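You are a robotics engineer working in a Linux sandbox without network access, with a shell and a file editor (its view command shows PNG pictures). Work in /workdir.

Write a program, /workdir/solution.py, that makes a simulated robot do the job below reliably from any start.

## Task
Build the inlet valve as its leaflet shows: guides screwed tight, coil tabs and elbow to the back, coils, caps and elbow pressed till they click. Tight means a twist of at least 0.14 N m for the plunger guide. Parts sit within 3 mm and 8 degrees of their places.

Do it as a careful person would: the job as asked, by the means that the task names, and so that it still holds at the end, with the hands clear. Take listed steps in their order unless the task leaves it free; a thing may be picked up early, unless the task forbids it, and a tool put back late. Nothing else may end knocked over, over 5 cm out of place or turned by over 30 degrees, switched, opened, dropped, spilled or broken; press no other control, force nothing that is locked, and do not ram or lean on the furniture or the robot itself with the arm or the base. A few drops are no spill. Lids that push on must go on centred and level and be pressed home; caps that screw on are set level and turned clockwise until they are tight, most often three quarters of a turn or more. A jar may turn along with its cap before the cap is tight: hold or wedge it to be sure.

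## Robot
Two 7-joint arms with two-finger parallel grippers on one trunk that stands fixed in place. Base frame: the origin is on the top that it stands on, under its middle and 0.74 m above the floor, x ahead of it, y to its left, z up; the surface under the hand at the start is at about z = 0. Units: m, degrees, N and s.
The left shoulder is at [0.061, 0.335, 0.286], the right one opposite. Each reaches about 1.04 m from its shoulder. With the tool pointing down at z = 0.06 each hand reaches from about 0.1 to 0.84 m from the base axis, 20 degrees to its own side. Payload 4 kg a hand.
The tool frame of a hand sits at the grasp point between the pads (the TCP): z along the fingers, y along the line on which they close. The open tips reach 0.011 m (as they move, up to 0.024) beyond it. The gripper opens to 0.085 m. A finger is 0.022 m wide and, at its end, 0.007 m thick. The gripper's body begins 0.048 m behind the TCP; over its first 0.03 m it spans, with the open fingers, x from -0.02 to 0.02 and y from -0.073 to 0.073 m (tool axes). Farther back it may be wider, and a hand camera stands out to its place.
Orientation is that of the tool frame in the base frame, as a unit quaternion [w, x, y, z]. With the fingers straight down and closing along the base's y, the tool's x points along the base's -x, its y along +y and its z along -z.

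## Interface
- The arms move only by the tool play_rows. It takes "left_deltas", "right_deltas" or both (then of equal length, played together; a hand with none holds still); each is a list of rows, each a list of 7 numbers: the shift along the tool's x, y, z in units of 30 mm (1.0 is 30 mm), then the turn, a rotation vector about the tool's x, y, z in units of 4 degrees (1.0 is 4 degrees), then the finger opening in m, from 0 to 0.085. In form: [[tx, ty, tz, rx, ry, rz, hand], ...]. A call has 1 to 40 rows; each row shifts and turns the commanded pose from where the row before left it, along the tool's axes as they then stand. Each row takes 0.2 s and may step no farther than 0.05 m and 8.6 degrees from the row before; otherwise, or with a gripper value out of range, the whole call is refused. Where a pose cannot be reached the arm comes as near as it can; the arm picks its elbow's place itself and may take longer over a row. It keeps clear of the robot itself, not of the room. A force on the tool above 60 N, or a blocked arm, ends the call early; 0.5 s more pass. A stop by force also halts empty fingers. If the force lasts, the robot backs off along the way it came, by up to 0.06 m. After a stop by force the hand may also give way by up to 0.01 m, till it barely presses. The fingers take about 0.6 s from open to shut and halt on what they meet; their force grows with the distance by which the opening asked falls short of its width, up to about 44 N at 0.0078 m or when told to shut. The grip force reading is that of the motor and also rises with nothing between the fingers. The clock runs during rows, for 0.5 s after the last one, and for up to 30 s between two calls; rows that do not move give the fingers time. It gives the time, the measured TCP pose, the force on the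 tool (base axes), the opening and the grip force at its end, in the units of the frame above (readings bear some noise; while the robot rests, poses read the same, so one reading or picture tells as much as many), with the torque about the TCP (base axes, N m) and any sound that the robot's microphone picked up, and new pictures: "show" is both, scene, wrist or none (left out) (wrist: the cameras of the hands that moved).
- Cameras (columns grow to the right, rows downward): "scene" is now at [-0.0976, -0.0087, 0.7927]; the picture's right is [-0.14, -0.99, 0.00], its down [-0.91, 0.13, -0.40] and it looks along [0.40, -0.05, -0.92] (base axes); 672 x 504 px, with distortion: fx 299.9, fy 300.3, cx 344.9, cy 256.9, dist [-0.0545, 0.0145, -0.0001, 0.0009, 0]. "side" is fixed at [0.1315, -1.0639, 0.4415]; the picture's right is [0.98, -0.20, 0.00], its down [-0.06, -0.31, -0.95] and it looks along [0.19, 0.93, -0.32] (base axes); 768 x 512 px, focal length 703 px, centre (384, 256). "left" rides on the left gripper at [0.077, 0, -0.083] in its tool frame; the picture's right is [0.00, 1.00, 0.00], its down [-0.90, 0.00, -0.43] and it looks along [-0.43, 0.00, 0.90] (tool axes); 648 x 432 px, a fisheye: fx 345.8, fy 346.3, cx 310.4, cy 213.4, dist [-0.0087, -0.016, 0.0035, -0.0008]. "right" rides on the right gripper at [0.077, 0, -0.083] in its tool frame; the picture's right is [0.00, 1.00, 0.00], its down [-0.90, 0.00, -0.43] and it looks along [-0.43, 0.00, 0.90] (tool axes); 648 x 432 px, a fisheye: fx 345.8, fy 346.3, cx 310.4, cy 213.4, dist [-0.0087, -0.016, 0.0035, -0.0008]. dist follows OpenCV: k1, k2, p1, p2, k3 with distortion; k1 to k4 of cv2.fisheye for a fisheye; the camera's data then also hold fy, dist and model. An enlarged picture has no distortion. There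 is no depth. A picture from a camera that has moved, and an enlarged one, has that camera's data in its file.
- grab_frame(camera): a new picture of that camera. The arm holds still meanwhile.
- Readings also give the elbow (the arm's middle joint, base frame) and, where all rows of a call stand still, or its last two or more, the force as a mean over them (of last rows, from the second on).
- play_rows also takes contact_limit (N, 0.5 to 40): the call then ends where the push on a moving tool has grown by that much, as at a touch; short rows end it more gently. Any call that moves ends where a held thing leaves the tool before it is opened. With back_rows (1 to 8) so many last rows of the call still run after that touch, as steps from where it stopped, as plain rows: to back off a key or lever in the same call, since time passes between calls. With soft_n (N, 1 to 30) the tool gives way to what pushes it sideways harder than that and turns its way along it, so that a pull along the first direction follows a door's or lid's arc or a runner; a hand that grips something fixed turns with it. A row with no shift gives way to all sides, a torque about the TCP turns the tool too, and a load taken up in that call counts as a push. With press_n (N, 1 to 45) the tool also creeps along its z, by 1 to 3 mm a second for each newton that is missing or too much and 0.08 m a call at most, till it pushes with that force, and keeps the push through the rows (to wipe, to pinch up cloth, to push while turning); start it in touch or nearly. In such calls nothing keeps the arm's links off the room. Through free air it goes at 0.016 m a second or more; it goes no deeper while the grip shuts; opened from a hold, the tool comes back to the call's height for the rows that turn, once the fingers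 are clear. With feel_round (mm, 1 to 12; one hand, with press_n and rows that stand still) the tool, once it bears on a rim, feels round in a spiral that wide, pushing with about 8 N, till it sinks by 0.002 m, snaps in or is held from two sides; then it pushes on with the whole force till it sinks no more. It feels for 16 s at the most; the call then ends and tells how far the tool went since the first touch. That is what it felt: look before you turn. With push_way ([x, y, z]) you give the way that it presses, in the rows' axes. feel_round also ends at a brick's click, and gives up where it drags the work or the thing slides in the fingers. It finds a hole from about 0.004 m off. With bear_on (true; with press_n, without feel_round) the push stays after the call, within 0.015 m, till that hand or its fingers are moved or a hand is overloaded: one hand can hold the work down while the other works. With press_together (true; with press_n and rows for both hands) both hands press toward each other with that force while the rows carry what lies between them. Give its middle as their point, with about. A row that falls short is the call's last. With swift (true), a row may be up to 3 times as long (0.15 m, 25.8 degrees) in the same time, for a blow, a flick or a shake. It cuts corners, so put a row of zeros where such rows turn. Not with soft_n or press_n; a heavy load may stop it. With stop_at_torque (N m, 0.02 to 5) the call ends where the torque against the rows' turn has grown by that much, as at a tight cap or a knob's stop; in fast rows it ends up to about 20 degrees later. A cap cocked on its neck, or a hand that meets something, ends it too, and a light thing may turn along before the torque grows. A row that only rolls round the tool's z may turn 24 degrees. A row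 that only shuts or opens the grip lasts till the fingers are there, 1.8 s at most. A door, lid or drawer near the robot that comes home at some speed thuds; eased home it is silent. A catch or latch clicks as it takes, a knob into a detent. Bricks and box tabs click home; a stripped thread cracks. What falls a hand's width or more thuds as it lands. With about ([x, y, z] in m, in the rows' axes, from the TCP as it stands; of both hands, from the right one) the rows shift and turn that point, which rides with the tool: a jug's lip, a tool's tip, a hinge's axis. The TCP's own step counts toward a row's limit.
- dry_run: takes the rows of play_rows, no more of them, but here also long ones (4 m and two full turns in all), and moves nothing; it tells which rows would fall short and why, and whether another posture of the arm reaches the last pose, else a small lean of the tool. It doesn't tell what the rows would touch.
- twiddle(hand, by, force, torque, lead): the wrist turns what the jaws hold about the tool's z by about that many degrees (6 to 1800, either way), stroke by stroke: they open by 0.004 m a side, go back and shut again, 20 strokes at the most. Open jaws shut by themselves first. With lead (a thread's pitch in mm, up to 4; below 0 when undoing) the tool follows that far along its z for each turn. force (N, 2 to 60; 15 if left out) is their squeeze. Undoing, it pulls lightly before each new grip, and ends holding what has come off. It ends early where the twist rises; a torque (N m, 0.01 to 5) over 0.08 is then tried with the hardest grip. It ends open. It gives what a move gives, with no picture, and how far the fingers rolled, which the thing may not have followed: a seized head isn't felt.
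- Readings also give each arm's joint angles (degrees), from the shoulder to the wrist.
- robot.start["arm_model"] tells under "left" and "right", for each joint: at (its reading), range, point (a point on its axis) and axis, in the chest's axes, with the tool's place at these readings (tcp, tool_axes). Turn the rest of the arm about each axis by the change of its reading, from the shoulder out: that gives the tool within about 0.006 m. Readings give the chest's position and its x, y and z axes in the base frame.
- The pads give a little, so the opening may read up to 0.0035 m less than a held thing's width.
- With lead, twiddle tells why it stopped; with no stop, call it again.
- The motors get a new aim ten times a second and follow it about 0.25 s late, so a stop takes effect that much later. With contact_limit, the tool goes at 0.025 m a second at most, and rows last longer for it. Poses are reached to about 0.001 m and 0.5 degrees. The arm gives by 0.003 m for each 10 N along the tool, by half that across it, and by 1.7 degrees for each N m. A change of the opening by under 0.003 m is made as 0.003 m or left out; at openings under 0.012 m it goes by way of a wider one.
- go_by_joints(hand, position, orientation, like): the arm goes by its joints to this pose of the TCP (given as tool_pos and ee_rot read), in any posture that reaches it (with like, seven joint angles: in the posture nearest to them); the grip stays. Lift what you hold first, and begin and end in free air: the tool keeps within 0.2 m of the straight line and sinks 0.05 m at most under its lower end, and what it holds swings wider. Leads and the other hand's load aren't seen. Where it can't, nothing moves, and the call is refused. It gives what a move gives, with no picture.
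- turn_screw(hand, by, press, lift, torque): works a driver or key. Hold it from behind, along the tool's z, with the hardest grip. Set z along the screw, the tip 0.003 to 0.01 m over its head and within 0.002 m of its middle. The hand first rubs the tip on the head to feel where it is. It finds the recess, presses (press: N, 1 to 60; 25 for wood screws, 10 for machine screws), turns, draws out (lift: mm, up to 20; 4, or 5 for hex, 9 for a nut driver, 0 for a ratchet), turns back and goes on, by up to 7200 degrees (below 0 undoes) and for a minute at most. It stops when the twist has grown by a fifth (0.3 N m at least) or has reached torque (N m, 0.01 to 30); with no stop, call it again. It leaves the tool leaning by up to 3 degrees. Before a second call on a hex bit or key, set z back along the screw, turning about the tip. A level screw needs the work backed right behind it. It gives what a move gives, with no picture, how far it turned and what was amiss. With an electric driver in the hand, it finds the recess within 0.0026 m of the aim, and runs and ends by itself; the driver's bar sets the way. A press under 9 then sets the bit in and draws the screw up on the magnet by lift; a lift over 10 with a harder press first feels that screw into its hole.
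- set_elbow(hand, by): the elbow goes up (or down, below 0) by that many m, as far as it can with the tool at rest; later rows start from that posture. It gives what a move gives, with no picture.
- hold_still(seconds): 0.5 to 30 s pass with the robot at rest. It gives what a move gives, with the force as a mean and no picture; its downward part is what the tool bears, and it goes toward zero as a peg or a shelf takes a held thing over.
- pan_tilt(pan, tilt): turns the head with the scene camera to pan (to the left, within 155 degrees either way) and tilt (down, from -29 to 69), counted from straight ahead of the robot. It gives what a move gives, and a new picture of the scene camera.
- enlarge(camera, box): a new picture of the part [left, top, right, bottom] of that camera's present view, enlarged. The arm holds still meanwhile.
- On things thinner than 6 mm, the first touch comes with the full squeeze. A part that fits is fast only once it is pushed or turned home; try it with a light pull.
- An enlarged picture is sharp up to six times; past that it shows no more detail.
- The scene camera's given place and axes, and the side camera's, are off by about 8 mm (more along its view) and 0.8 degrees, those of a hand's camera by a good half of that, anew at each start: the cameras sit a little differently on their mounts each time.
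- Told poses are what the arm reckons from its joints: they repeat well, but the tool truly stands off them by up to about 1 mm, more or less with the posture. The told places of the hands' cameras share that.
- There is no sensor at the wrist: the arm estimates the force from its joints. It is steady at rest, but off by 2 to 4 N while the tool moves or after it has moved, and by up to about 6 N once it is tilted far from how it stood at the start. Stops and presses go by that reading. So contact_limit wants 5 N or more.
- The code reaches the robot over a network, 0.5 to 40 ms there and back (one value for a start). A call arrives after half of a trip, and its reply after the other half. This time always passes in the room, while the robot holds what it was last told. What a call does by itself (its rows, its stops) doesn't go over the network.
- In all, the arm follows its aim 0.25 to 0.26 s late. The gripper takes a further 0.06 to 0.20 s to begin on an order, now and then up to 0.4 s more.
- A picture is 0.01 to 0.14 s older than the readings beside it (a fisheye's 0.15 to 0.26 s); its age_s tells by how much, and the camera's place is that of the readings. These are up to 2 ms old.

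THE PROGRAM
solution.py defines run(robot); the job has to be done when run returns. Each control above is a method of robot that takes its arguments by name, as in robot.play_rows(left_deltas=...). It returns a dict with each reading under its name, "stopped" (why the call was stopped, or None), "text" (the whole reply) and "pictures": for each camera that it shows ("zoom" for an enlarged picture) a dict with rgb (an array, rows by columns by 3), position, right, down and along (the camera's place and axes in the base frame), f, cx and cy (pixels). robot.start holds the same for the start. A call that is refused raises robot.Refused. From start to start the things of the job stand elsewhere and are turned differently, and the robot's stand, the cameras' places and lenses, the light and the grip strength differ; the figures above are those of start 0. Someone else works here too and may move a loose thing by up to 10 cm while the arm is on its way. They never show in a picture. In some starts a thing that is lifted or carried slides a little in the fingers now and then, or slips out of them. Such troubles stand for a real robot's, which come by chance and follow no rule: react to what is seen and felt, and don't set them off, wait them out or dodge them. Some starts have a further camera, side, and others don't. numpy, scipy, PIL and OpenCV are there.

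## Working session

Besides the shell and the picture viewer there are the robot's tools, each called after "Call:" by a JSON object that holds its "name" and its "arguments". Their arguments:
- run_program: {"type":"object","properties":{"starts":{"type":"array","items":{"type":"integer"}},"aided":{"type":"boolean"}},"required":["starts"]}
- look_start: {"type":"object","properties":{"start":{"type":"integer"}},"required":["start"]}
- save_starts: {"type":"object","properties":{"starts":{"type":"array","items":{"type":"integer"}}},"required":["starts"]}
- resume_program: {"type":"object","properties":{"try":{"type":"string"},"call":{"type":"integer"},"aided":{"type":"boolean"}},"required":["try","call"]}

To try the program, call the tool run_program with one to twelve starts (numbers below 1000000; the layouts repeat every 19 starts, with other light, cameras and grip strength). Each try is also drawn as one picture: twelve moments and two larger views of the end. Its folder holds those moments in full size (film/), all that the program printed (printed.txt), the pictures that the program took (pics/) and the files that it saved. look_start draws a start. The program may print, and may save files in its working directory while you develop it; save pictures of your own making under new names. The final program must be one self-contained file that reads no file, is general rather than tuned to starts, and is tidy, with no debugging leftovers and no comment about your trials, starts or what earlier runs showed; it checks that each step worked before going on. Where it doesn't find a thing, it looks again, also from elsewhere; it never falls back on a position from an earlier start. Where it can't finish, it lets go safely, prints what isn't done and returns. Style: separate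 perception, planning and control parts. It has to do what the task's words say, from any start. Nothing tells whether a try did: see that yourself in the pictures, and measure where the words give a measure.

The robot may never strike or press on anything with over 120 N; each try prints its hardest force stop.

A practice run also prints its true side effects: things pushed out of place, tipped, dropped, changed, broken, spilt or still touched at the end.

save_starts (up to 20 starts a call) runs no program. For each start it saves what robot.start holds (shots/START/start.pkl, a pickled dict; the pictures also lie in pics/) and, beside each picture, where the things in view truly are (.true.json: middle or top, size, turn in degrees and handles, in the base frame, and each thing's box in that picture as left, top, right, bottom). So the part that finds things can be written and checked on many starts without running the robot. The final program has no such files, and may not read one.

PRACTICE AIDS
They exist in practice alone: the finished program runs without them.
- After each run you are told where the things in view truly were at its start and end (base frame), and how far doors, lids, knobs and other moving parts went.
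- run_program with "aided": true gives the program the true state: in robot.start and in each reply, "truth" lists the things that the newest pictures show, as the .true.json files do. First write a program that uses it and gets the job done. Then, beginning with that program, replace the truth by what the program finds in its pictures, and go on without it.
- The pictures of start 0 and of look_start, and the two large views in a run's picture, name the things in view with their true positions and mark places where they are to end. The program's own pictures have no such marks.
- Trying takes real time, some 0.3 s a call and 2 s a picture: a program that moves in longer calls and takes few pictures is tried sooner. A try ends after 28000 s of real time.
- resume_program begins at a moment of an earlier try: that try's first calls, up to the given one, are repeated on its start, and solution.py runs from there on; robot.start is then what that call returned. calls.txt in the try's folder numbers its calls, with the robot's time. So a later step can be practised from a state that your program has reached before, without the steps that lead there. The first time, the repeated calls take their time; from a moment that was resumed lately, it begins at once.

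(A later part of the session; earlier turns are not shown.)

```bash
cd /workdir && cat src/b_catalogue.py src/b_world.py
```

```text
# ======================================================================================
# Catalogue: the shapes of the parts, the valve, the board and the hand (sizes in mm)
# ======================================================================================

@dataclasses.dataclass(eq=False)
class Hold:
    """Where the pads may pinch a part: between them lie the contact points, in its own frame."""

    width: float
    contacts: np.ndarray
    closing: tuple              # the line on which they close; None for any across the z axis
    cost: float


def along_axis(width, low, high, cost=0):
    return Hold(width * MM, np.outer(spaced(low, high, 1.0), UP) * MM, None, cost)


def across_faces(width, middle, radius, closing, cost=0):
    ring = [(radius * np.cos(a), radius * np.sin(a), 0) for a in spaced(0, 2 * np.pi, 0.5)]
    return Hold(width * MM, (carry(turn_onto(UP, closing), np.array(ring)) + middle) * MM, closing, cost)


@dataclasses.dataclass(eq=False)
class Kind:
    """A sort of thing. Its own z axis points up when it sits in the valve."""

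    name: str
    model: Model
    colour: str                 # the paint that gives it away in a picture
    rests: tuple = ((0, 0),)    # how it may lie, handiest first: (tilt about y, after a spin about z)
    holds: tuple = ()
    round: bool = True          # whether a spin about z leaves it as it was
    height: float = 0.0
    delicate: bool = False
    reversible: bool = False    # whether its two ends are alike
    righting: float = 0.0       # the tilt from which it falls back upright by itself
    press_opening: float = 0.0  # the opening at which both finger tips bear on its top
    side_width: float = 0.0     # how wide it is along y, if it has to face a certain way
    unsteady: float = 0.0       # what it costs to stand it up on the board
    least_share: float = 0.0    # how much of it has to show to tell it from a shadow
    smooth: bool = False        # whether its bare flank is needed to tell it from print

    @property
    def flip(self):
        return shift(z=self.height) @ turn("y", 180)


def coil_kind(colour):
    pins = [Block((23, y - 0.4, 16.4), (32, y + 0.4, 22.6)) for y in (-4.5, 4.5)]
    body = Turned("steel", (8.3, 0), (16, 0), (16, 2), colour, (15.7, 2.01), "steel", (15.7, 30), (16, 30.01),
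                  (16, 32), "shade", (6.9, 32), "steel", (6.9, 1.4))
    model = Model([body, Block((12, -8.8, 12), (23.3, 8.8, 27.1), colour, 0.7), *pins])
    rests = ((0, 0), (90, 180), (90, -120), (90, 120), *itertools.product((90, 45, 135), (-75, 75)), (45, 0),
             (45, 180), (180, 0))
    holds = along_axis(32, 0, 32), across_faces(32, (0, 0, 16), 9.5, (0, 0, 1), 1)
    return Kind(f"{colour} coil", model, colour, rests, holds, False, 32 * MM, press_opening=18 * MM,
                side_width=32 * MM)


def cap_kind(colour):
    model = Model([Turned(colour, (13.7, 0), (16.25, 0), (16.25, 32), (15.4, 33), (0, 33), (0, 31), (13.7, 31))])
    rests = ((0, 0), (90, 0), (25, 0), (155, 0), (180, 0))
    return Kind(f"{colour} cap", model, colour, rests, (along_axis(32.5, 0, 32),), height=33 * MM)


def elbow_kind():
    barbs = [corner for z in (14.95, 20.7, 26.45) for corner in ((5.4, z), (6.3, z + 0.01))]
    model = Model([Block((-9, -9, 12), (9, 9, 34), "yellow", 2.7),
                   Turned("yellow", (0, 0), (4.7, 0), (6, 1.3), (6, 13), (0, 13)),
                   Placed(Turned("yellow", (0, 8), (5.4, 8), *barbs, (5.4, 32.2), (0, 32.2)),
                          shift(z=25 * MM) @ turn("y", 90))])
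    holds = (across_faces(41.2, (11.6, 0, 25), 4, (1, 0, 0)), across_faces(18, (0, 0, 27), 4, (0, 1, 0), 1),
             across_faces(34, (0, 0, 17), 3.5, (0, 0, 1), 2))
    rests = ((90, 90), (90, -90), (90, 180), (180, 0), (35, 0))
    return Kind("elbow", model, "yellow", rests, holds, False, 34 * MM, side_width=18 * MM)


ELBOW = elbow_kind()
DIAPHRAGM = Kind(
    "diaphragm",
    Model([Turned("black", (0, 0), (10.05, 0), (10.85, 0.8), (10.85, 3), "white", (6.9, 3), (6.9, 15), (5.3, 15),
                  "shade", (4.2, 13.9), (4.2, 7), (0, 7))], MM),
    "black", ((0, 0), (108, 0), (25, 0), (47, 0), (75, 0), (180, 0)),
    (along_axis(13.8, 4, 15), along_axis(21.7, 0, 3, 7)), height=15 * MM, delicate=True, righting=35, least_share=0.3)
PLUNGER = Kind(
    "plunger", Model([Turned("steel", (0, 0), (3, 0), (4, 1), (4, 29), (3, 30), (0, 30))], MM),
    "steel", ((0, 0), (90, 0)), (along_axis(8, 1, 29),), height=30 * MM, reversible=True, unsteady=4, smooth=True)
GUIDE = Kind(
    "guide",
    Model([Turned("black", (15.1, 0), (17.4, 0), (17.4, 18.7), (16.8, 18.71), (16.8, 21.2), "steel", (6.55, 21.2),
                  (6.55, 56.2), (4.75, 58), "black", (0, 58), (0, 19), (15.1, 19))]),
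    "black", ((0, 0), (106, 0), (25, 0), (85, 0), (126, 0)),
    (along_axis(13.1, 23, 56), along_axis(35.4, 0, 19, 1)), height=58 * MM)
SCREEN = Kind(
    "screen",
    Model([Turned("green", (0, 0), (7.8, 0), (9, 1.2), (9, 6), (12.3, 6), (12.3, 8.6), "steel", (7.5, 8.6),
                  (7.4, 18), (5.1, 20), (0, 20))], MM),
    "green", ((0, 0), (60, 0), (118, 0), (30, 0), (180, 0)), (along_axis(15, 9.5, 18), along_axis(24.6, 6, 8.6, 7)),
    height=20 * MM, delicate=True, righting=20)
COILS = {colour: coil_kind(colour) for colour in ("red", "blue")}
CAPS = {colour: cap_kind(colour) for colour in ("red", "blue")}
LOOSE_KINDS = [ELBOW, *COILS.values(), *CAPS.values(), SCREEN, GUIDE, DIAPHRAGM, PLUNGER]

# The valve's frame: on the board under its middle, x to the back, y to the hot side.
SIDES = {"red": 34, "blue": -34}
SEAT_X, INLET_X, OUTLET_X = 16, -32, 48
PLATE_HALF, PLATE_TOP = np.array([65, 71]) * MM, 14 * MM
THREAD_PITCH = 1.5 * MM
TIGHT = 0.14                    # N m


def valve_kind():
    def at(x, y, *outline):
        return Placed(Turned(*outline), shift(x * MM, y * MM))

    def socket(foot, top, outer, inner, floor, chamfer):
        return ("white", (0, foot), (outer, foot), (outer, top), (inner + chamfer, top), "shade",
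                (inner, top - chamfer), (inner, floor), (0, floor))

    solids = [Block((-3, -54, 14), (35, 54, 33), "white", 2.5), Block((33, -11, 14), (60, 11, 23), "white", 1.5),
              at(OUTLET_X, 0, *socket(22, 37, 10.55, 6.15, 23, 1.2))]
    for colour, y in SIDES.items():
        solids += [at(SEAT_X, y, *socket(32, 46, 14.1, 11.4, 40.4, 1)),
                   at(INLET_X, y, *socket(23, 41, 13.25, 9.25, 27, 1)),
                   at(INLET_X, y, colour, (0, 14), (16.45, 14), (16.45, 24), (0, 24)),
                   at(SEAT_X, np.sign(y) * 62, (0, 14), (3.8, 14), (3.8, 15.2), (3, 16), (0, 16)),
                   Block((-18, y - 7.8, 14), (-1, y + 7.8, 23.8), "white", 1.5),
                   Block((-62.3, y - 15, 14), (-51.5, y + 15, 14.3), colour)]
    return Kind("valve", Model(solids, 2 * MM, Block((-65, -71, 0), (65, 71, 14))), "red", round=False)


VALVE = valve_kind()

# The board's frame: on the table under its middle. It has two rails and three ring holders.
# The leaflet stands behind it, before the wall.
BOARD_TOP, RAIL_WIDTH = 11 * MM, 12 * MM
BOARD_HALF = np.array([160, 370]) * MM
BOARD = Model([Block((-160, 358, 0), (160, 370, 33)), Block((-160, -370, 0), (160, -358, 33))], 4 * MM,
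              Block((-160, -370, 0), (160, 370, 11)))
HOLDERS = [(Kind("holder", Model([Turned((bore, 0), (bore + 4, 0), (bore + 4, height), (bore, height))], MM), "plain"),
            shift(x * MM, y * MM, BOARD_TOP))
           for bore, height, x, y in ((6.8, 14, 20, 140), (4.7, 8, -50, 185), (4.7, 8, -115, -125))]
ROOM = Model([Block((168, -900, 0), (600, 900, 120)), Block((215, -900, 0), (600, 900, 280)),
              Block((370, -900, 0), (600, 900, 900)), Block((-500, 690, 0), (600, 900, 900))], 0.1,
             Block((-500, -900, -200), (600, 900, 0)))

# What each arm has to keep off, in the base frame: the head's pole, both arms' feet, the other arm at rest.
OUTWARD = {"left": 1, "right": -1}
FEET = Model([Turned((0, 0), (50, 0), (50, 47), (0, 47)), Block((-120, -28, 88), (77, 28, 111)),
              Block((-50, -40, 0), (40, 40, 900), rounding=30),
              *(Block((12, y - 48, -50), (108, y + 48, 340), rounding=47) for y in (-330, 330))], 0.05)
ROBOT = {side: Model([*FEET.solids, Block((-60, -50, 0), (50, 50, 900), rounding=40),
                      Block((0, -sign * 270, -50), (120, -sign * 390, 360), rounding=59),
                      Block((-8, -sign * 262, 200), (133, -sign * 408, 780), rounding=68),
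                      Block((240, -sign * 360, 445), (460, -sign * 580, 900), rounding=70)], 0.05)
         for side, sign in OUTWARD.items()}


@dataclasses.dataclass(eq=False)
class Step:
    """One part of the leaflet: where the part ends in the valve, and how it gets there."""

    kind: Kind
    where: str
    home: np.ndarray
    clear: float                # how far above its home it is free of all that it goes over or into
    entry: float                # how far above its home the close fit begins
    proud: float                # how far above its home it may stay when it is only set in
    lean: float                 # how far the hand may lean from upright to set it in
    fastening: str              # None, "click" or "screw"

    def __str__(self):
        return f"{self.kind.name} ({self.where})"


def leaflet():
    def step(kind, where, place, heights, lean, fastening=None):
        return Step(kind, where, shifts(np.array(place) * MM), *np.array(heights) * MM, lean, fastening)

    def pair(kinds, where, x, z, *rest):
        return [step(kinds[colour] if isinstance(kinds, dict) else kinds, f"{colour} {where}", (x, y, z), *rest)
                for colour, y in SIDES.items()]

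    return [step(ELBOW, "outlet", (OUTLET_X, 0, 25), (12, 12, 7), 65, "click"),
            *pair(DIAPHRAGM, "seat", SEAT_X, 40.4, (6, 6, 1.5), 85),
            *pair(PLUNGER, "seat", SEAT_X, 47.4, (8, 8, 1.5), 70),
            *pair(GUIDE, "seat", SEAT_X, 37.8, (40, 21, 6.5), 0, "screw"),
            *pair(COILS, "seat", SEAT_X, 59.2, (37, 37, 6), 0, "click"),
            *pair(SCREEN, "inlet", INLET_X, 34.3, (7, 7, 1.5), 85),
            *pair(CAPS, "inlet", INLET_X, 24.2, (30, 19, 7), 0, "click")]


LEAFLET = leaflet()


def covered(step, fitted):
    """Whether the part of a later step sits over that of this one."""
    return any(other.where == step.where for other in LEAFLET[LEAFLET.index(step) + 1:] if other in fitted)


@functools.lru_cache(maxsize=None)
def valve_with(steps):
    """The valve with the parts of these steps at home in it."""
    bare = [solid for solid in VALVE.model.solids if solid is not VALVE.model.floor]
    parts = [Placed(solid, step.home) for step in steps for solid in step.kind.model.solids]
    return dataclasses.replace(VALVE, model=Model(bare + parts, VALVE.model.step, VALVE.model.floor))


# The hand, in its tool frame.
PAD_HALF_WIDTH = 11 * MM
FULL_OPENING = 85 * MM
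ARM_GIVE = 0.3 * MM             # for each newton along the tool
TOOL_DOWN = frame(np.diag([-1.0, 1.0, -1.0]))
CAMERA_ON_TOOL = frame(np.array([[0, -0.9026, -0.4305], [1, 0, 0], [0, -0.4305, 0.9026]]), (0.077, 0, -0.083))


def tip_reach(opening):
    """How far the finger tips lie beyond the tool's point."""
    return np.interp(opening / MM, (0, 14, 24, 36, 45, 56, 85), (23.6, 24, 23.6, 22.5, 21.5, 19.5, 11)) * MM


@functools.lru_cache(maxsize=None)
def hand_shape(opening_mm):
    """The fingers as a model, and points all over the hand and the wrist."""
    gap, tip = opening_mm / 2, tip_reach(opening_mm * MM) / MM
    fingers = [(Block((-x, side * inner, low), (x, side * outer, high)), step) for side in (-1, 1)
               for x, inner, outer, low, high, step in (
                   (11, gap, gap + 7, tip - 6, tip, 3), (11, gap, gap + 13, tip - 38, tip - 6, 5),
                   (19, max(gap - 8, 1), gap + 28, tip - 58, tip - 38, 8))]
    reach = max(gap + 28, 64)
    body = [(Block((-20, -reach, -85), (20, reach, tip - 58)), 10), (Block((-55, -18, -118), (-20, 18, -82)), 12),
            (Block((62, -15, -115), (98, 15, -81)), 12), (Block((35, -47, -163), (80, 47, -140)), 12),
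            (Block((-38, -38, -220), (38, 38, -85)), 10), (Block((-48, -48, -355), (48, 48, -220)), 11)]
    points = np.vstack([block.lattice(step * MM) for block, step in fingers + body])
    return Model([block for block, _ in fingers]), points


# ======================================================================================
# World model: where things are thought to be
# ======================================================================================

class Setback(Exception):
    """Something did not go as planned, so things have to be looked at anew."""


@dataclasses.dataclass(eq=False)
class Thing:
    kind: Kind
    pose: np.ndarray
    support: float = 0.0        # the share of its edges that the pictures bore out
    score: float = 0.0          # all that spoke for it, as an area
    share: float = 0.0          # that as a share of all that could have

    @property
    def merit(self):
        return self.score * self.support * (1.2 if self.tilt < 1 else 1.0)

    @property
    def credible(self):
        return self.support > 0.25 and self.share > 0.15

    @property
    def borne_out(self):
        """For a thing that was fitted to several views at once. Chance marks seldom look like a standing one."""
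        if self.tilt < 1:
            return self.support > 0.29 and self.support + self.share > 0.45 and self.share > self.kind.least_share / 2
        return self.support > 0.35 and self.support + self.share > 0.58 and self.share > self.kind.least_share

    @property
    def sure(self):
        return self.support > 0.5 and self.share > 0.33

    def clashes(self, other):
        """Whether the two would take up the same room."""
        if np.linalg.norm(self.middle - other.middle) > self.radius + other.radius:
            return False
        small, large = sorted((self, other), key=lambda thing: thing.radius)
        points, normals, _ = small.kind.model.skin(2 * MM)
        layers = carry(inverse(large.pose) @ small.pose, np.stack([points, points - 1.2 * MM * unit(normals)]))
        return (np.mean(large.kind.model.distance(layers).min(0) < -0.5 * MM) > 0.08
                or np.linalg.norm(self.middle - other.middle) < small.radius / 2)

    @property
    def body(self):
        return self.kind.model, self.pose

    @property
    def middle(self):
        return carry(self.pose, self.kind.model.bounds[0])

    @property
    def radius(self):
        return self.kind.model.bounds[1]

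    @property
    def tilt(self):
        return angle_between(self.pose[:3, 2], UP)


@dataclasses.dataclass(eq=False)
class Bench:
    """What is known of the board, the valve and the loose things round it."""

    board: np.ndarray
    valve: Thing = None
    loose: list = dataclasses.field(default_factory=list)
    shunned: list = dataclasses.field(default_factory=list)     # spots where a part could not be put down

    @property
    def fixed(self):
        return [Thing(kind, self.board @ place) for kind, place in HOLDERS] + [self.valve] * (self.valve is not None)

    @property
    def things(self):
        return self.loose + self.fixed

    def without(self, *things):
        return dataclasses.replace(self, loose=[thing for thing in self.loose if thing not in things])

    def neighbours(self, thing):
        """The other loose things with the rough gap to each, the nearest first."""
        return sorted(((np.linalg.norm(other.middle - thing.middle) - other.radius - thing.radius, other)
                       for other in self.without(thing).loose), key=lambda pair: pair[0])

    def ground(self, points):
        """The height of the table, the board or the valve's plate under each point, edges aside."""
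        height = np.zeros(points.shape[:-1])
        levels = [(self.board, BOARD_HALF, BOARD_TOP)]
        if self.valve:
            levels.append((self.valve.pose, PLATE_HALF, PLATE_TOP))
        for pose, half, top in levels:
            over = np.all(np.abs(carry(inverse(pose), points)[..., :2]) <= half - 2.5 * MM, axis=-1)
            height[over] = pose[2, 3] + top
        return height

    def gap_under(self, kind, pose):
        points = carry(pose, np.vstack([kind.model.skin(2 * MM)[0], *kind.model.lattices]))
        return np.min(points[:, 2] - self.ground(points))

    @property
    def fixtures(self):
        return [(BOARD, self.board), (ROOM, self.board)]

    def obstacles(self, side):
        return [*self.fixtures, (ROBOT[side], np.eye(4)), *(thing.body for thing in self.things)]

    def blinds(self, target, size):
        """The things that are near enough to hide a target, other than the target itself."""
        return [thing.body for thing in self.things
                if size / 4 < np.linalg.norm(thing.middle - target) < size + thing.radius + 50 * MM]
```

```bash
cd /workdir && cat dev/sv.py | head -40; python3 dev/sv.py 045_start333 135 136 137 139 140 141 152 153 154 -raw
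```

```text
"""sv.py run i j k ... : montage of logged views with their fits -> pics/a.png"""
import sys; sys.path.insert(0,'dev')
from data import *
L=load(sys.argv[1]); ims=[]; idx=[int(a) for a in sys.argv[2:] if a.isdigit()]
for i in idx:
    l=L[i]; im=bgr(l['view'])
    if '-raw' not in sys.argv:
        for k,p in l['fits']: draw(im,l['view'],KINDS[k].model,p)
    if '-v' in sys.argv: draw(im,l['view'],valve_with(tuple(LEAFLET[k] for k in l['fitted'])).model,l['valve'],(255,0,255))
    cv2.putText(im,str(i),(4,24),0,.9,(0,255,0),2); ims.append(im)
n=min(len(ims),4 if len(ims)<13 else 6); mont(ims,'pics/a.png',n,min(648,1900//n))
```

```bash
cd /workdir && cat src/c_views.py src/d_studying.py
```

```text
# ======================================================================================
# Perception, part 1: pictures, and fitting models to the edges in them
# ======================================================================================

def camera_frame(picture):
    axes = np.array([picture["right"], picture["down"], picture["along"]], float).T
    return frame(Rotation.from_matrix(axes).as_matrix(), picture["position"])


@dataclasses.dataclass(eq=False)
class Raster:
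    rgb: np.ndarray

    @functools.lru_cache(maxsize=6)
    def slopes(self, blur):
        """Its colour gradients (x then y) with the shadows lifted, and their noise."""
        tones = cv2.GaussianBlur(np.log(self.rgb.astype(np.float32) + 25), (0, 0), blur)
        slopes = [cv2.Sobel(tones, -1, *order, scale=blur / 8) for order in ((1, 0), (0, 1))]
        return slopes, float(np.percentile(np.linalg.norm(slopes[0][::4, ::4], axis=-1), 30))


class View:
    """An undistorted picture with the pose of its camera (x right, y down, z along the view)."""

    def __init__(self, picture, tool=None, mounting=None):
        self.rgb = np.asarray(picture["rgb"])
        self.slopes = Raster(self.rgb).slopes
        self.size = np.array(self.rgb.shape[1::-1])
        self.focal = float(picture["f"])
        self.centre = np.array([picture["cx"], picture["cy"]]) - 0.5
        self.told = camera_frame(picture)
        self.tool = tool
        self.pose = self.told if mounting is None else self.mounted(mounting)
        self.blinds = []        # (model, pose) of the things that may stand in the way
        self.grey = None        # the board's tone in this light
        self.distance = None    # to what it is aimed at

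    @property
    def eye(self):
        return self.pose[:3, 3]

    def mounted(self, mounting):
        """The pose of the view if its hand camera sits by so much off its nominal place."""
        camera = self.tool @ CAMERA_ON_TOOL
        return camera @ mounting @ inverse(camera) @ self.told

    def behind(self, *blinds):
        """The same view, with more things that may stand in the way."""
        view = copy.copy(self)
        view.blinds = [*self.blinds, *blinds]
        return view

    def moved(self, move):
        view = copy.copy(self)
        view.pose, view.blinds = move @ self.pose, [(model, move @ pose) for model, pose in self.blinds]
        return view

    def pixels(self, in_camera):
        return self.focal * in_camera[..., :2] / np.maximum(in_camera[..., 2:], 1e-3) + self.centre

    def project(self, points):
        return self.pixels(carry(inverse(self.pose), np.asarray(points)))

    def rays(self, pixels):
        flat = (np.asarray(pixels, float) - self.centre) / self.focal
        return unit(np.concatenate([flat, np.ones_like(flat[..., :1])], -1) @ self.pose[:3, :3].T)

    def at_height(self, pixels, height):
        rays = self.rays(pixels)
        return self.eye + rays * (height - self.eye[2]) / np.minimum(rays[..., 2:], -1e-3)

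    def within(self, pixels, margin=0):
        return np.all((pixels >= margin) & (pixels <= self.size - 1 - margin), axis=-1)

    def unblocked(self, points):
        """Whether each point lies in the picture with no known thing before it."""
        clear = self.within(self.project(points), 3)
        for model, pose in self.blinds:
            local = inverse(pose)
            clear[clear] = ~model.hides(carry(local, points[clear]), carry(local, self.eye))
        return clear

    def edges_across(self, pixels, normals, reach):
        """Offsets (px) and strengths (0 to 1) of the edges that cross each search line."""
        step = max(1.0, reach / 8)
        (slope_x, slope_y), noise = self.slopes(2 ** (round(2 * np.log2(step)) / 2) * 1.1)
        count = int(np.ceil(reach / step)) + 1
        offsets = np.arange(-count, count + 1) * step
        spots = (pixels[:, None] + offsets[:, None] * normals[:, None]).astype(np.float32)
        gx, gy = (cv2.remap(g, spots, None, cv2.INTER_LINEAR) for g in (slope_x, slope_y))
        nx, ny = normals[:, None, :1], normals[:, None, 1:]
        across, along = np.linalg.norm(gx * nx + gy * ny, axis=-1), np.linalg.norm(gy * nx - gx * ny, axis=-1)
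        before, here, after = across[:, :-2], across[:, 1:-1], across[:, 2:]
        peak = (here > before) & (here >= after)
        fine = 0.5 * (before - after) / np.minimum(before - 2 * here + after, -1e-9)
        power = np.maximum(here - 1.5 * along[:, 1:-1], 0) ** 2 * peak
        return offsets[1:-1] + step * fine * peak, power / (power + (0.012 + 3 * noise) ** 2)


class Sighting:
    """The visible edge points of a model at some pose, and the picture's edges near them."""

    def __init__(self, view, model, in_camera, reach):
        points, directions = model.lines(inverse(in_camera)[:3, 3])
        seen = view.unblocked(carry(view.pose @ in_camera, points))
        self.view, self.points = view, points[seen]
        spots = carry(in_camera, self.points)
        self.pixels = view.pixels(spots)
        run = view.pixels(carry(in_camera, self.points + 1e-4 * directions[seen])) - self.pixels
        self.scale = view.focal / max(np.median(spots[:, 2]) if len(spots) else 1.0, 0.02)
        self.normals = unit(run[:, ::-1] * (1, -1))
        self.lengths = np.minimum(np.linalg.norm(run, axis=1) / (1e-4 * self.scale), 1.0)
        self.offsets = self.strengths = np.zeros((0, 1))
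        if len(spots):
            self.offsets, self.strengths = view.edges_across(self.pixels, self.normals, max(reach * self.scale, 3))

    def moved(self, in_camera):
        """How far (px) each edge point goes across its edge when the model takes another pose."""
        return np.sum((self.view.pixels(carry(in_camera, self.points)) - self.pixels) * self.normals, axis=1)

    def match(self, moved, spread):
        """For each edge point: the way (px) to the picture's edges, and how sure that is."""
        gaps = self.offsets - moved[:, None]
        weights = self.strengths * np.exp(-0.5 * (gaps / max(spread * self.scale, 0.8)) ** 2)
        total = weights.sum(1)
        return (weights * gaps).sum(1) / (total + 1e-9), self.lengths * np.minimum(total, 1.0)

    def support(self, moved):
        """The share of the edges that the picture bears out, with all directions counting alike."""
        angles = np.arctan2(self.normals[:, 1], self.normals[:, 0])
        bins = np.cos(angles - np.arange(8)[:, None] * np.pi / 8) ** 8
        return np.mean(bins @ self.match(moved, 0.25 * MM)[1] / np.maximum(bins @ self.lengths, 3.0))


def fit_edges(subjects, poses_for, loose, reaches, start=None):
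    """Finds the unknowns that lay models' edges on their pictures' edges.

    subjects is a list of (view, model); poses_for(unknowns) gives each model's pose in its
    camera; loose tells how far each unknown may be expected to stray from zero; reaches are
    the ever shorter distances over which edges are sought. Returns the unknowns and, for each
    subject, the share of its edges that the picture bears out.
    """
    loose = np.asarray(loose, float)
    unknowns = np.zeros(len(loose)) if start is None else np.array(start, float)
    for reach in reaches:
        poses = poses_for(unknowns)
        sightings = [Sighting(view, model, pose, reach) for (view, model), pose in zip(subjects, poses)]
        nudged = [poses_for(unknowns + 1e-5 * axis) for axis in np.eye(len(loose))]
        slopes = [np.stack([s.moved(other[i]) for other in nudged], 1) / 1e-5 for i, s in enumerate(sightings)]
        change = np.zeros(len(loose))
        for spread in reach * np.array([0.6, 0.6, 0.5, 0.4, 0.3, 0.3]):
            normal, pull = np.diag(loose ** -2.0), -(unknowns + change) / loose ** 2
            for sighting, slope in zip(sightings, slopes):
                gaps, weights = sighting.match(slope @ change, spread)
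                weights = weights / max(3 * spread * sighting.scale, 2.0) ** 2
                normal = normal + slope.T @ (slope * weights[:, None])
                pull = pull + slope.T @ (weights * gaps)
            change += 1.3 * np.linalg.solve(normal, pull)
        unknowns = unknowns + change
    return unknowns, np.array([sighting.support(slope @ change) for sighting, slope in zip(sightings, slopes)])


# ======================================================================================
# Perception, part 4: close looks at parts on the bench, in the fingers and in the valve
# ======================================================================================

def clues_in(view, bench):
    """The clues in a view that the robot, the room, the board and the valve do not account for."""
    clues = Clues(view)
    for body in (*view.blinds, *bench.fixtures, (FEET, np.eye(4)), *(thing.body for thing in bench.fixed)):
        clues.erase(*body)
    return clues


def share_shown(view, thing):
    return view.unblocked(carry(thing.pose, thing.kind.model.skin(round(thing.radius / 4, 3))[0])).mean()


def best_of(things):
    """The things that are left when the weaker of any two in one place is dropped."""
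    kept = []
    for thing in sorted(things, key=lambda thing: -thing.merit):
        if not any(thing.clashes(other) for other in kept):
            kept.append(thing)
    return kept


def glimpse(view, bench):
    """The loose things that one view seems to show whole."""
    return [thing for thing in spot(clues_in(view, bench), bench, LOOSE_KINDS)
            if share_shown(view, thing) > 0.85 and not any(map(thing.clashes, bench.fixed))]


def likely_headings(thing, all_clues):
    """A thing, turned about its axis in the ways that the clues speak for most."""
    if thing.kind.round:
        return [thing]
    things = [dataclasses.replace(thing, pose=thing.pose @ turned) for turned in turns("z", range(0, 360, 5))]
    scores = np.array([sum(clues.weigh(other)[0] for clues in all_clues) for other in things])
    return [things[index] for index in np.argsort(-scores)[:4]]


def study(views, bench, expected):
    """The loose things, expected or not, that two or more views of one place show together."""
    all_clues = [clues_in(view, bench) for view in views]
    guesses = [thing for clues in all_clues for thing in spot(clues, bench, LOOSE_KINDS)
               if all(share_shown(view, thing) > 0.7 for view in views)]
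    landmarks, found = [thing for thing in best_of(guesses) if thing.sure] + bench.fixed, []
    for guess in expected + guesses:
        blinds = [other.body for other in landmarks if not other.clashes(guess)]
        standing, partial = abs(guess.pose[2, 2]) > 0.9999, [view.behind(*blinds) for view in views]
        thing = max((fit_thing(start, partial, (3, 2, 1), SLIDING if standing else TUMBLING)
                     for start in likely_headings(guess, all_clues)[:2]), key=lambda thing: thing.support)
        thing.score, thing.share = np.mean([clues.weigh(thing) for clues in all_clues], axis=0)
        thing.support -= np.mean([mottle(thing, view) for view in partial])
        gap = bench.gap_under(thing.kind, thing.pose)
        if gap < 6 * MM:
            thing.pose = rested(bench, thing.kind, thing.pose, np.mean([view.eye for view in views], axis=0))
        if thing.support > 0.25 and gap > -3.5 * MM and not any(map(thing.clashes, bench.fixed)):
            found.append(thing)
    return found


def follow_valve(valve, view):
    """The valve where a view shows it, if that is near where it was; else None.

    A grazing view hardly tells depth, so a small move along its line of sight is not believed.
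    """
    sight = unit(valve.middle - view.eye)
    for reaches, enough, doubt in (((2.5, 1.5, 1), 0.33, ramp(angle_between(sight, -UP), 50, 70)),
                                   ((9, 6, 4, 2.5, 1.5, 1), 0.42, 0.0)):
        found = fit_thing(valve, [view], reaches, LEVEL)
        if found.support > enough and abs(found.pose[2, 3] - BOARD_TOP) < 3 * MM:
            place = found.pose[:3, 3] - doubt * sight * (sight @ (found.middle - valve.middle))
            return dataclasses.replace(found, pose=shifts(place) @ turn("z", heading(found.pose)))
    return None


def follow_load(load, view):
    """The thing in the fingers as a view shows it, slid or not, in the tool frame; or None.

    One view hardly tells depth, so a slide is taken to go the way that the weight pulls.
    """
    downhill = unit(-view.tool[2, :3] * (1, 0, 1))
    sight = view.tool @ turn_onto(UP, load.middle - CAMERA_ON_TOOL[:3, 3])

    def fitted(slid):
        start = Thing(load.kind, view.tool @ shifts(slid * MM * downhill) @ load.pose)
        found = fit_thing(start, [view], (2.5, 1.5, 1), PINCHED, sight)
        strayed = np.linalg.norm(found.middle - start.middle) / MM
        found.pose = inverse(view.tool) @ found.pose
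        found.score = found.support - 0.05 * bool(slid) - abs(slid) / 200 - strayed / 16
        return found

    best = fitted(0)
    for enough, slides in ((0.48, range(2, 13, 2)), (0.33, (-6, -4, -2, *range(14, 25, 2)))):
        if best.score < enough:
            best = max(best, *map(fitted, slides), key=lambda thing: thing.score)
    return best if best.support > 0.25 else None


@dataclasses.dataclass
class Misfit:
    """How a part is off its home."""

    across: float
    height: float
    tilt: float
    turned: float

    @classmethod
    def of(cls, step, valve, pose):
        error = inverse(valve.pose @ step.home) @ pose
        if step.kind.reversible and error[2, 2] < 0:
            error = error @ step.kind.flip
        return cls(np.hypot(error[0, 3], error[1, 3]), error[2, 3], angle_between(error[:3, 2], UP),
                   0.0 if step.kind.round else heading(error))

    @classmethod
    def glimpsed(cls, step, valve, pose, eye):
        """The same from one view, in which the part may be a little farther off than it seems."""
        sight = unit(carry(pose, step.kind.model.bounds[0]) - eye)
        misfits = {depth: cls.of(step, valve, shifts(depth * sight) @ pose) for depth in np.arange(7) * MM}
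        return misfits[min(misfits, key=lambda depth: misfits[depth].across + 0.45 * depth)]

    def engaged(self, step):
        """Whether the part is in as far as a light push brings it, or so far that it slides on by itself."""
        highest = max(step.proud + 1.5 * MM, step.entry - 13 * MM)
        return self.across < 4 * MM and self.height < highest and self.tilt < 7

    @property
    def at_home(self):
        return self.across < 2 * MM and abs(self.height) < 2 * MM and self.tilt < 6 and abs(self.turned) < 5


def presence(part, rest, view):
    """How much a view speaks for a part: its edges should show, and those of the rest behind it should not."""
    part = fit_thing(part, [view.behind(rest)], (1.5, 1), SEATED)
    behind, own = Sighting(view, rest[0], inverse(view.pose) @ rest[1], 1 * MM), inverse(part.pose)
    hidden = part.kind.model.hides(carry(own @ rest[1], behind.points), carry(own, view.eye))
    shown = behind.match(np.zeros(len(hidden)), 0.25 * MM)[1]
    return part.support - shown[hidden].sum() / max(behind.lengths[hidden].sum(), 3.0)


def seated_part(step, valve, others, views):
    """The part of a step as the views show it in the valve, among the parts of the other steps; or None."""
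    rest, seat = (valve_with(others).model, valve.pose), valve.pose @ step.home
    partial, all_clues = [view.behind(rest) for view in views], [] if step.kind.round else list(map(Clues, views))

    def best(starts):
        part = max((fit_thing(start, partial, (2.5, 1.5, 1), SEATED) for start in starts), key=lambda fit: fit.support)
        part.share = np.mean([presence(part, rest, view) for view in views])
        return part

    part = best(start for height in np.arange(0, step.proud + 3 * MM, 3.5 * MM)
                for start in likely_headings(Thing(step.kind, raised(seat, height)), all_clues))
    if part.share < 0.3 and not step.fastening:
        askew = best(Thing(step.kind, raised(seat, tilt / 6 * MM) @ turn("z", way) @ turn("y", tilt))
                     for way in range(0, 360, 45) for tilt in (12, 22))
        if askew.share > max(part.share + 0.1, 0.25):
            return askew
    return part if part.share > 0.15 else None


def seems_gone(step, valve, others, views):
    """Whether views that should show the part of a step in the valve fail to."""
    part, rest = Thing(step.kind, valve.pose @ step.home), (valve_with(others).model, valve.pose)
    return any(presence(part, rest, view) < 0.1 for view in views if share_shown(view.behind(rest), part) > 0.25)
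```

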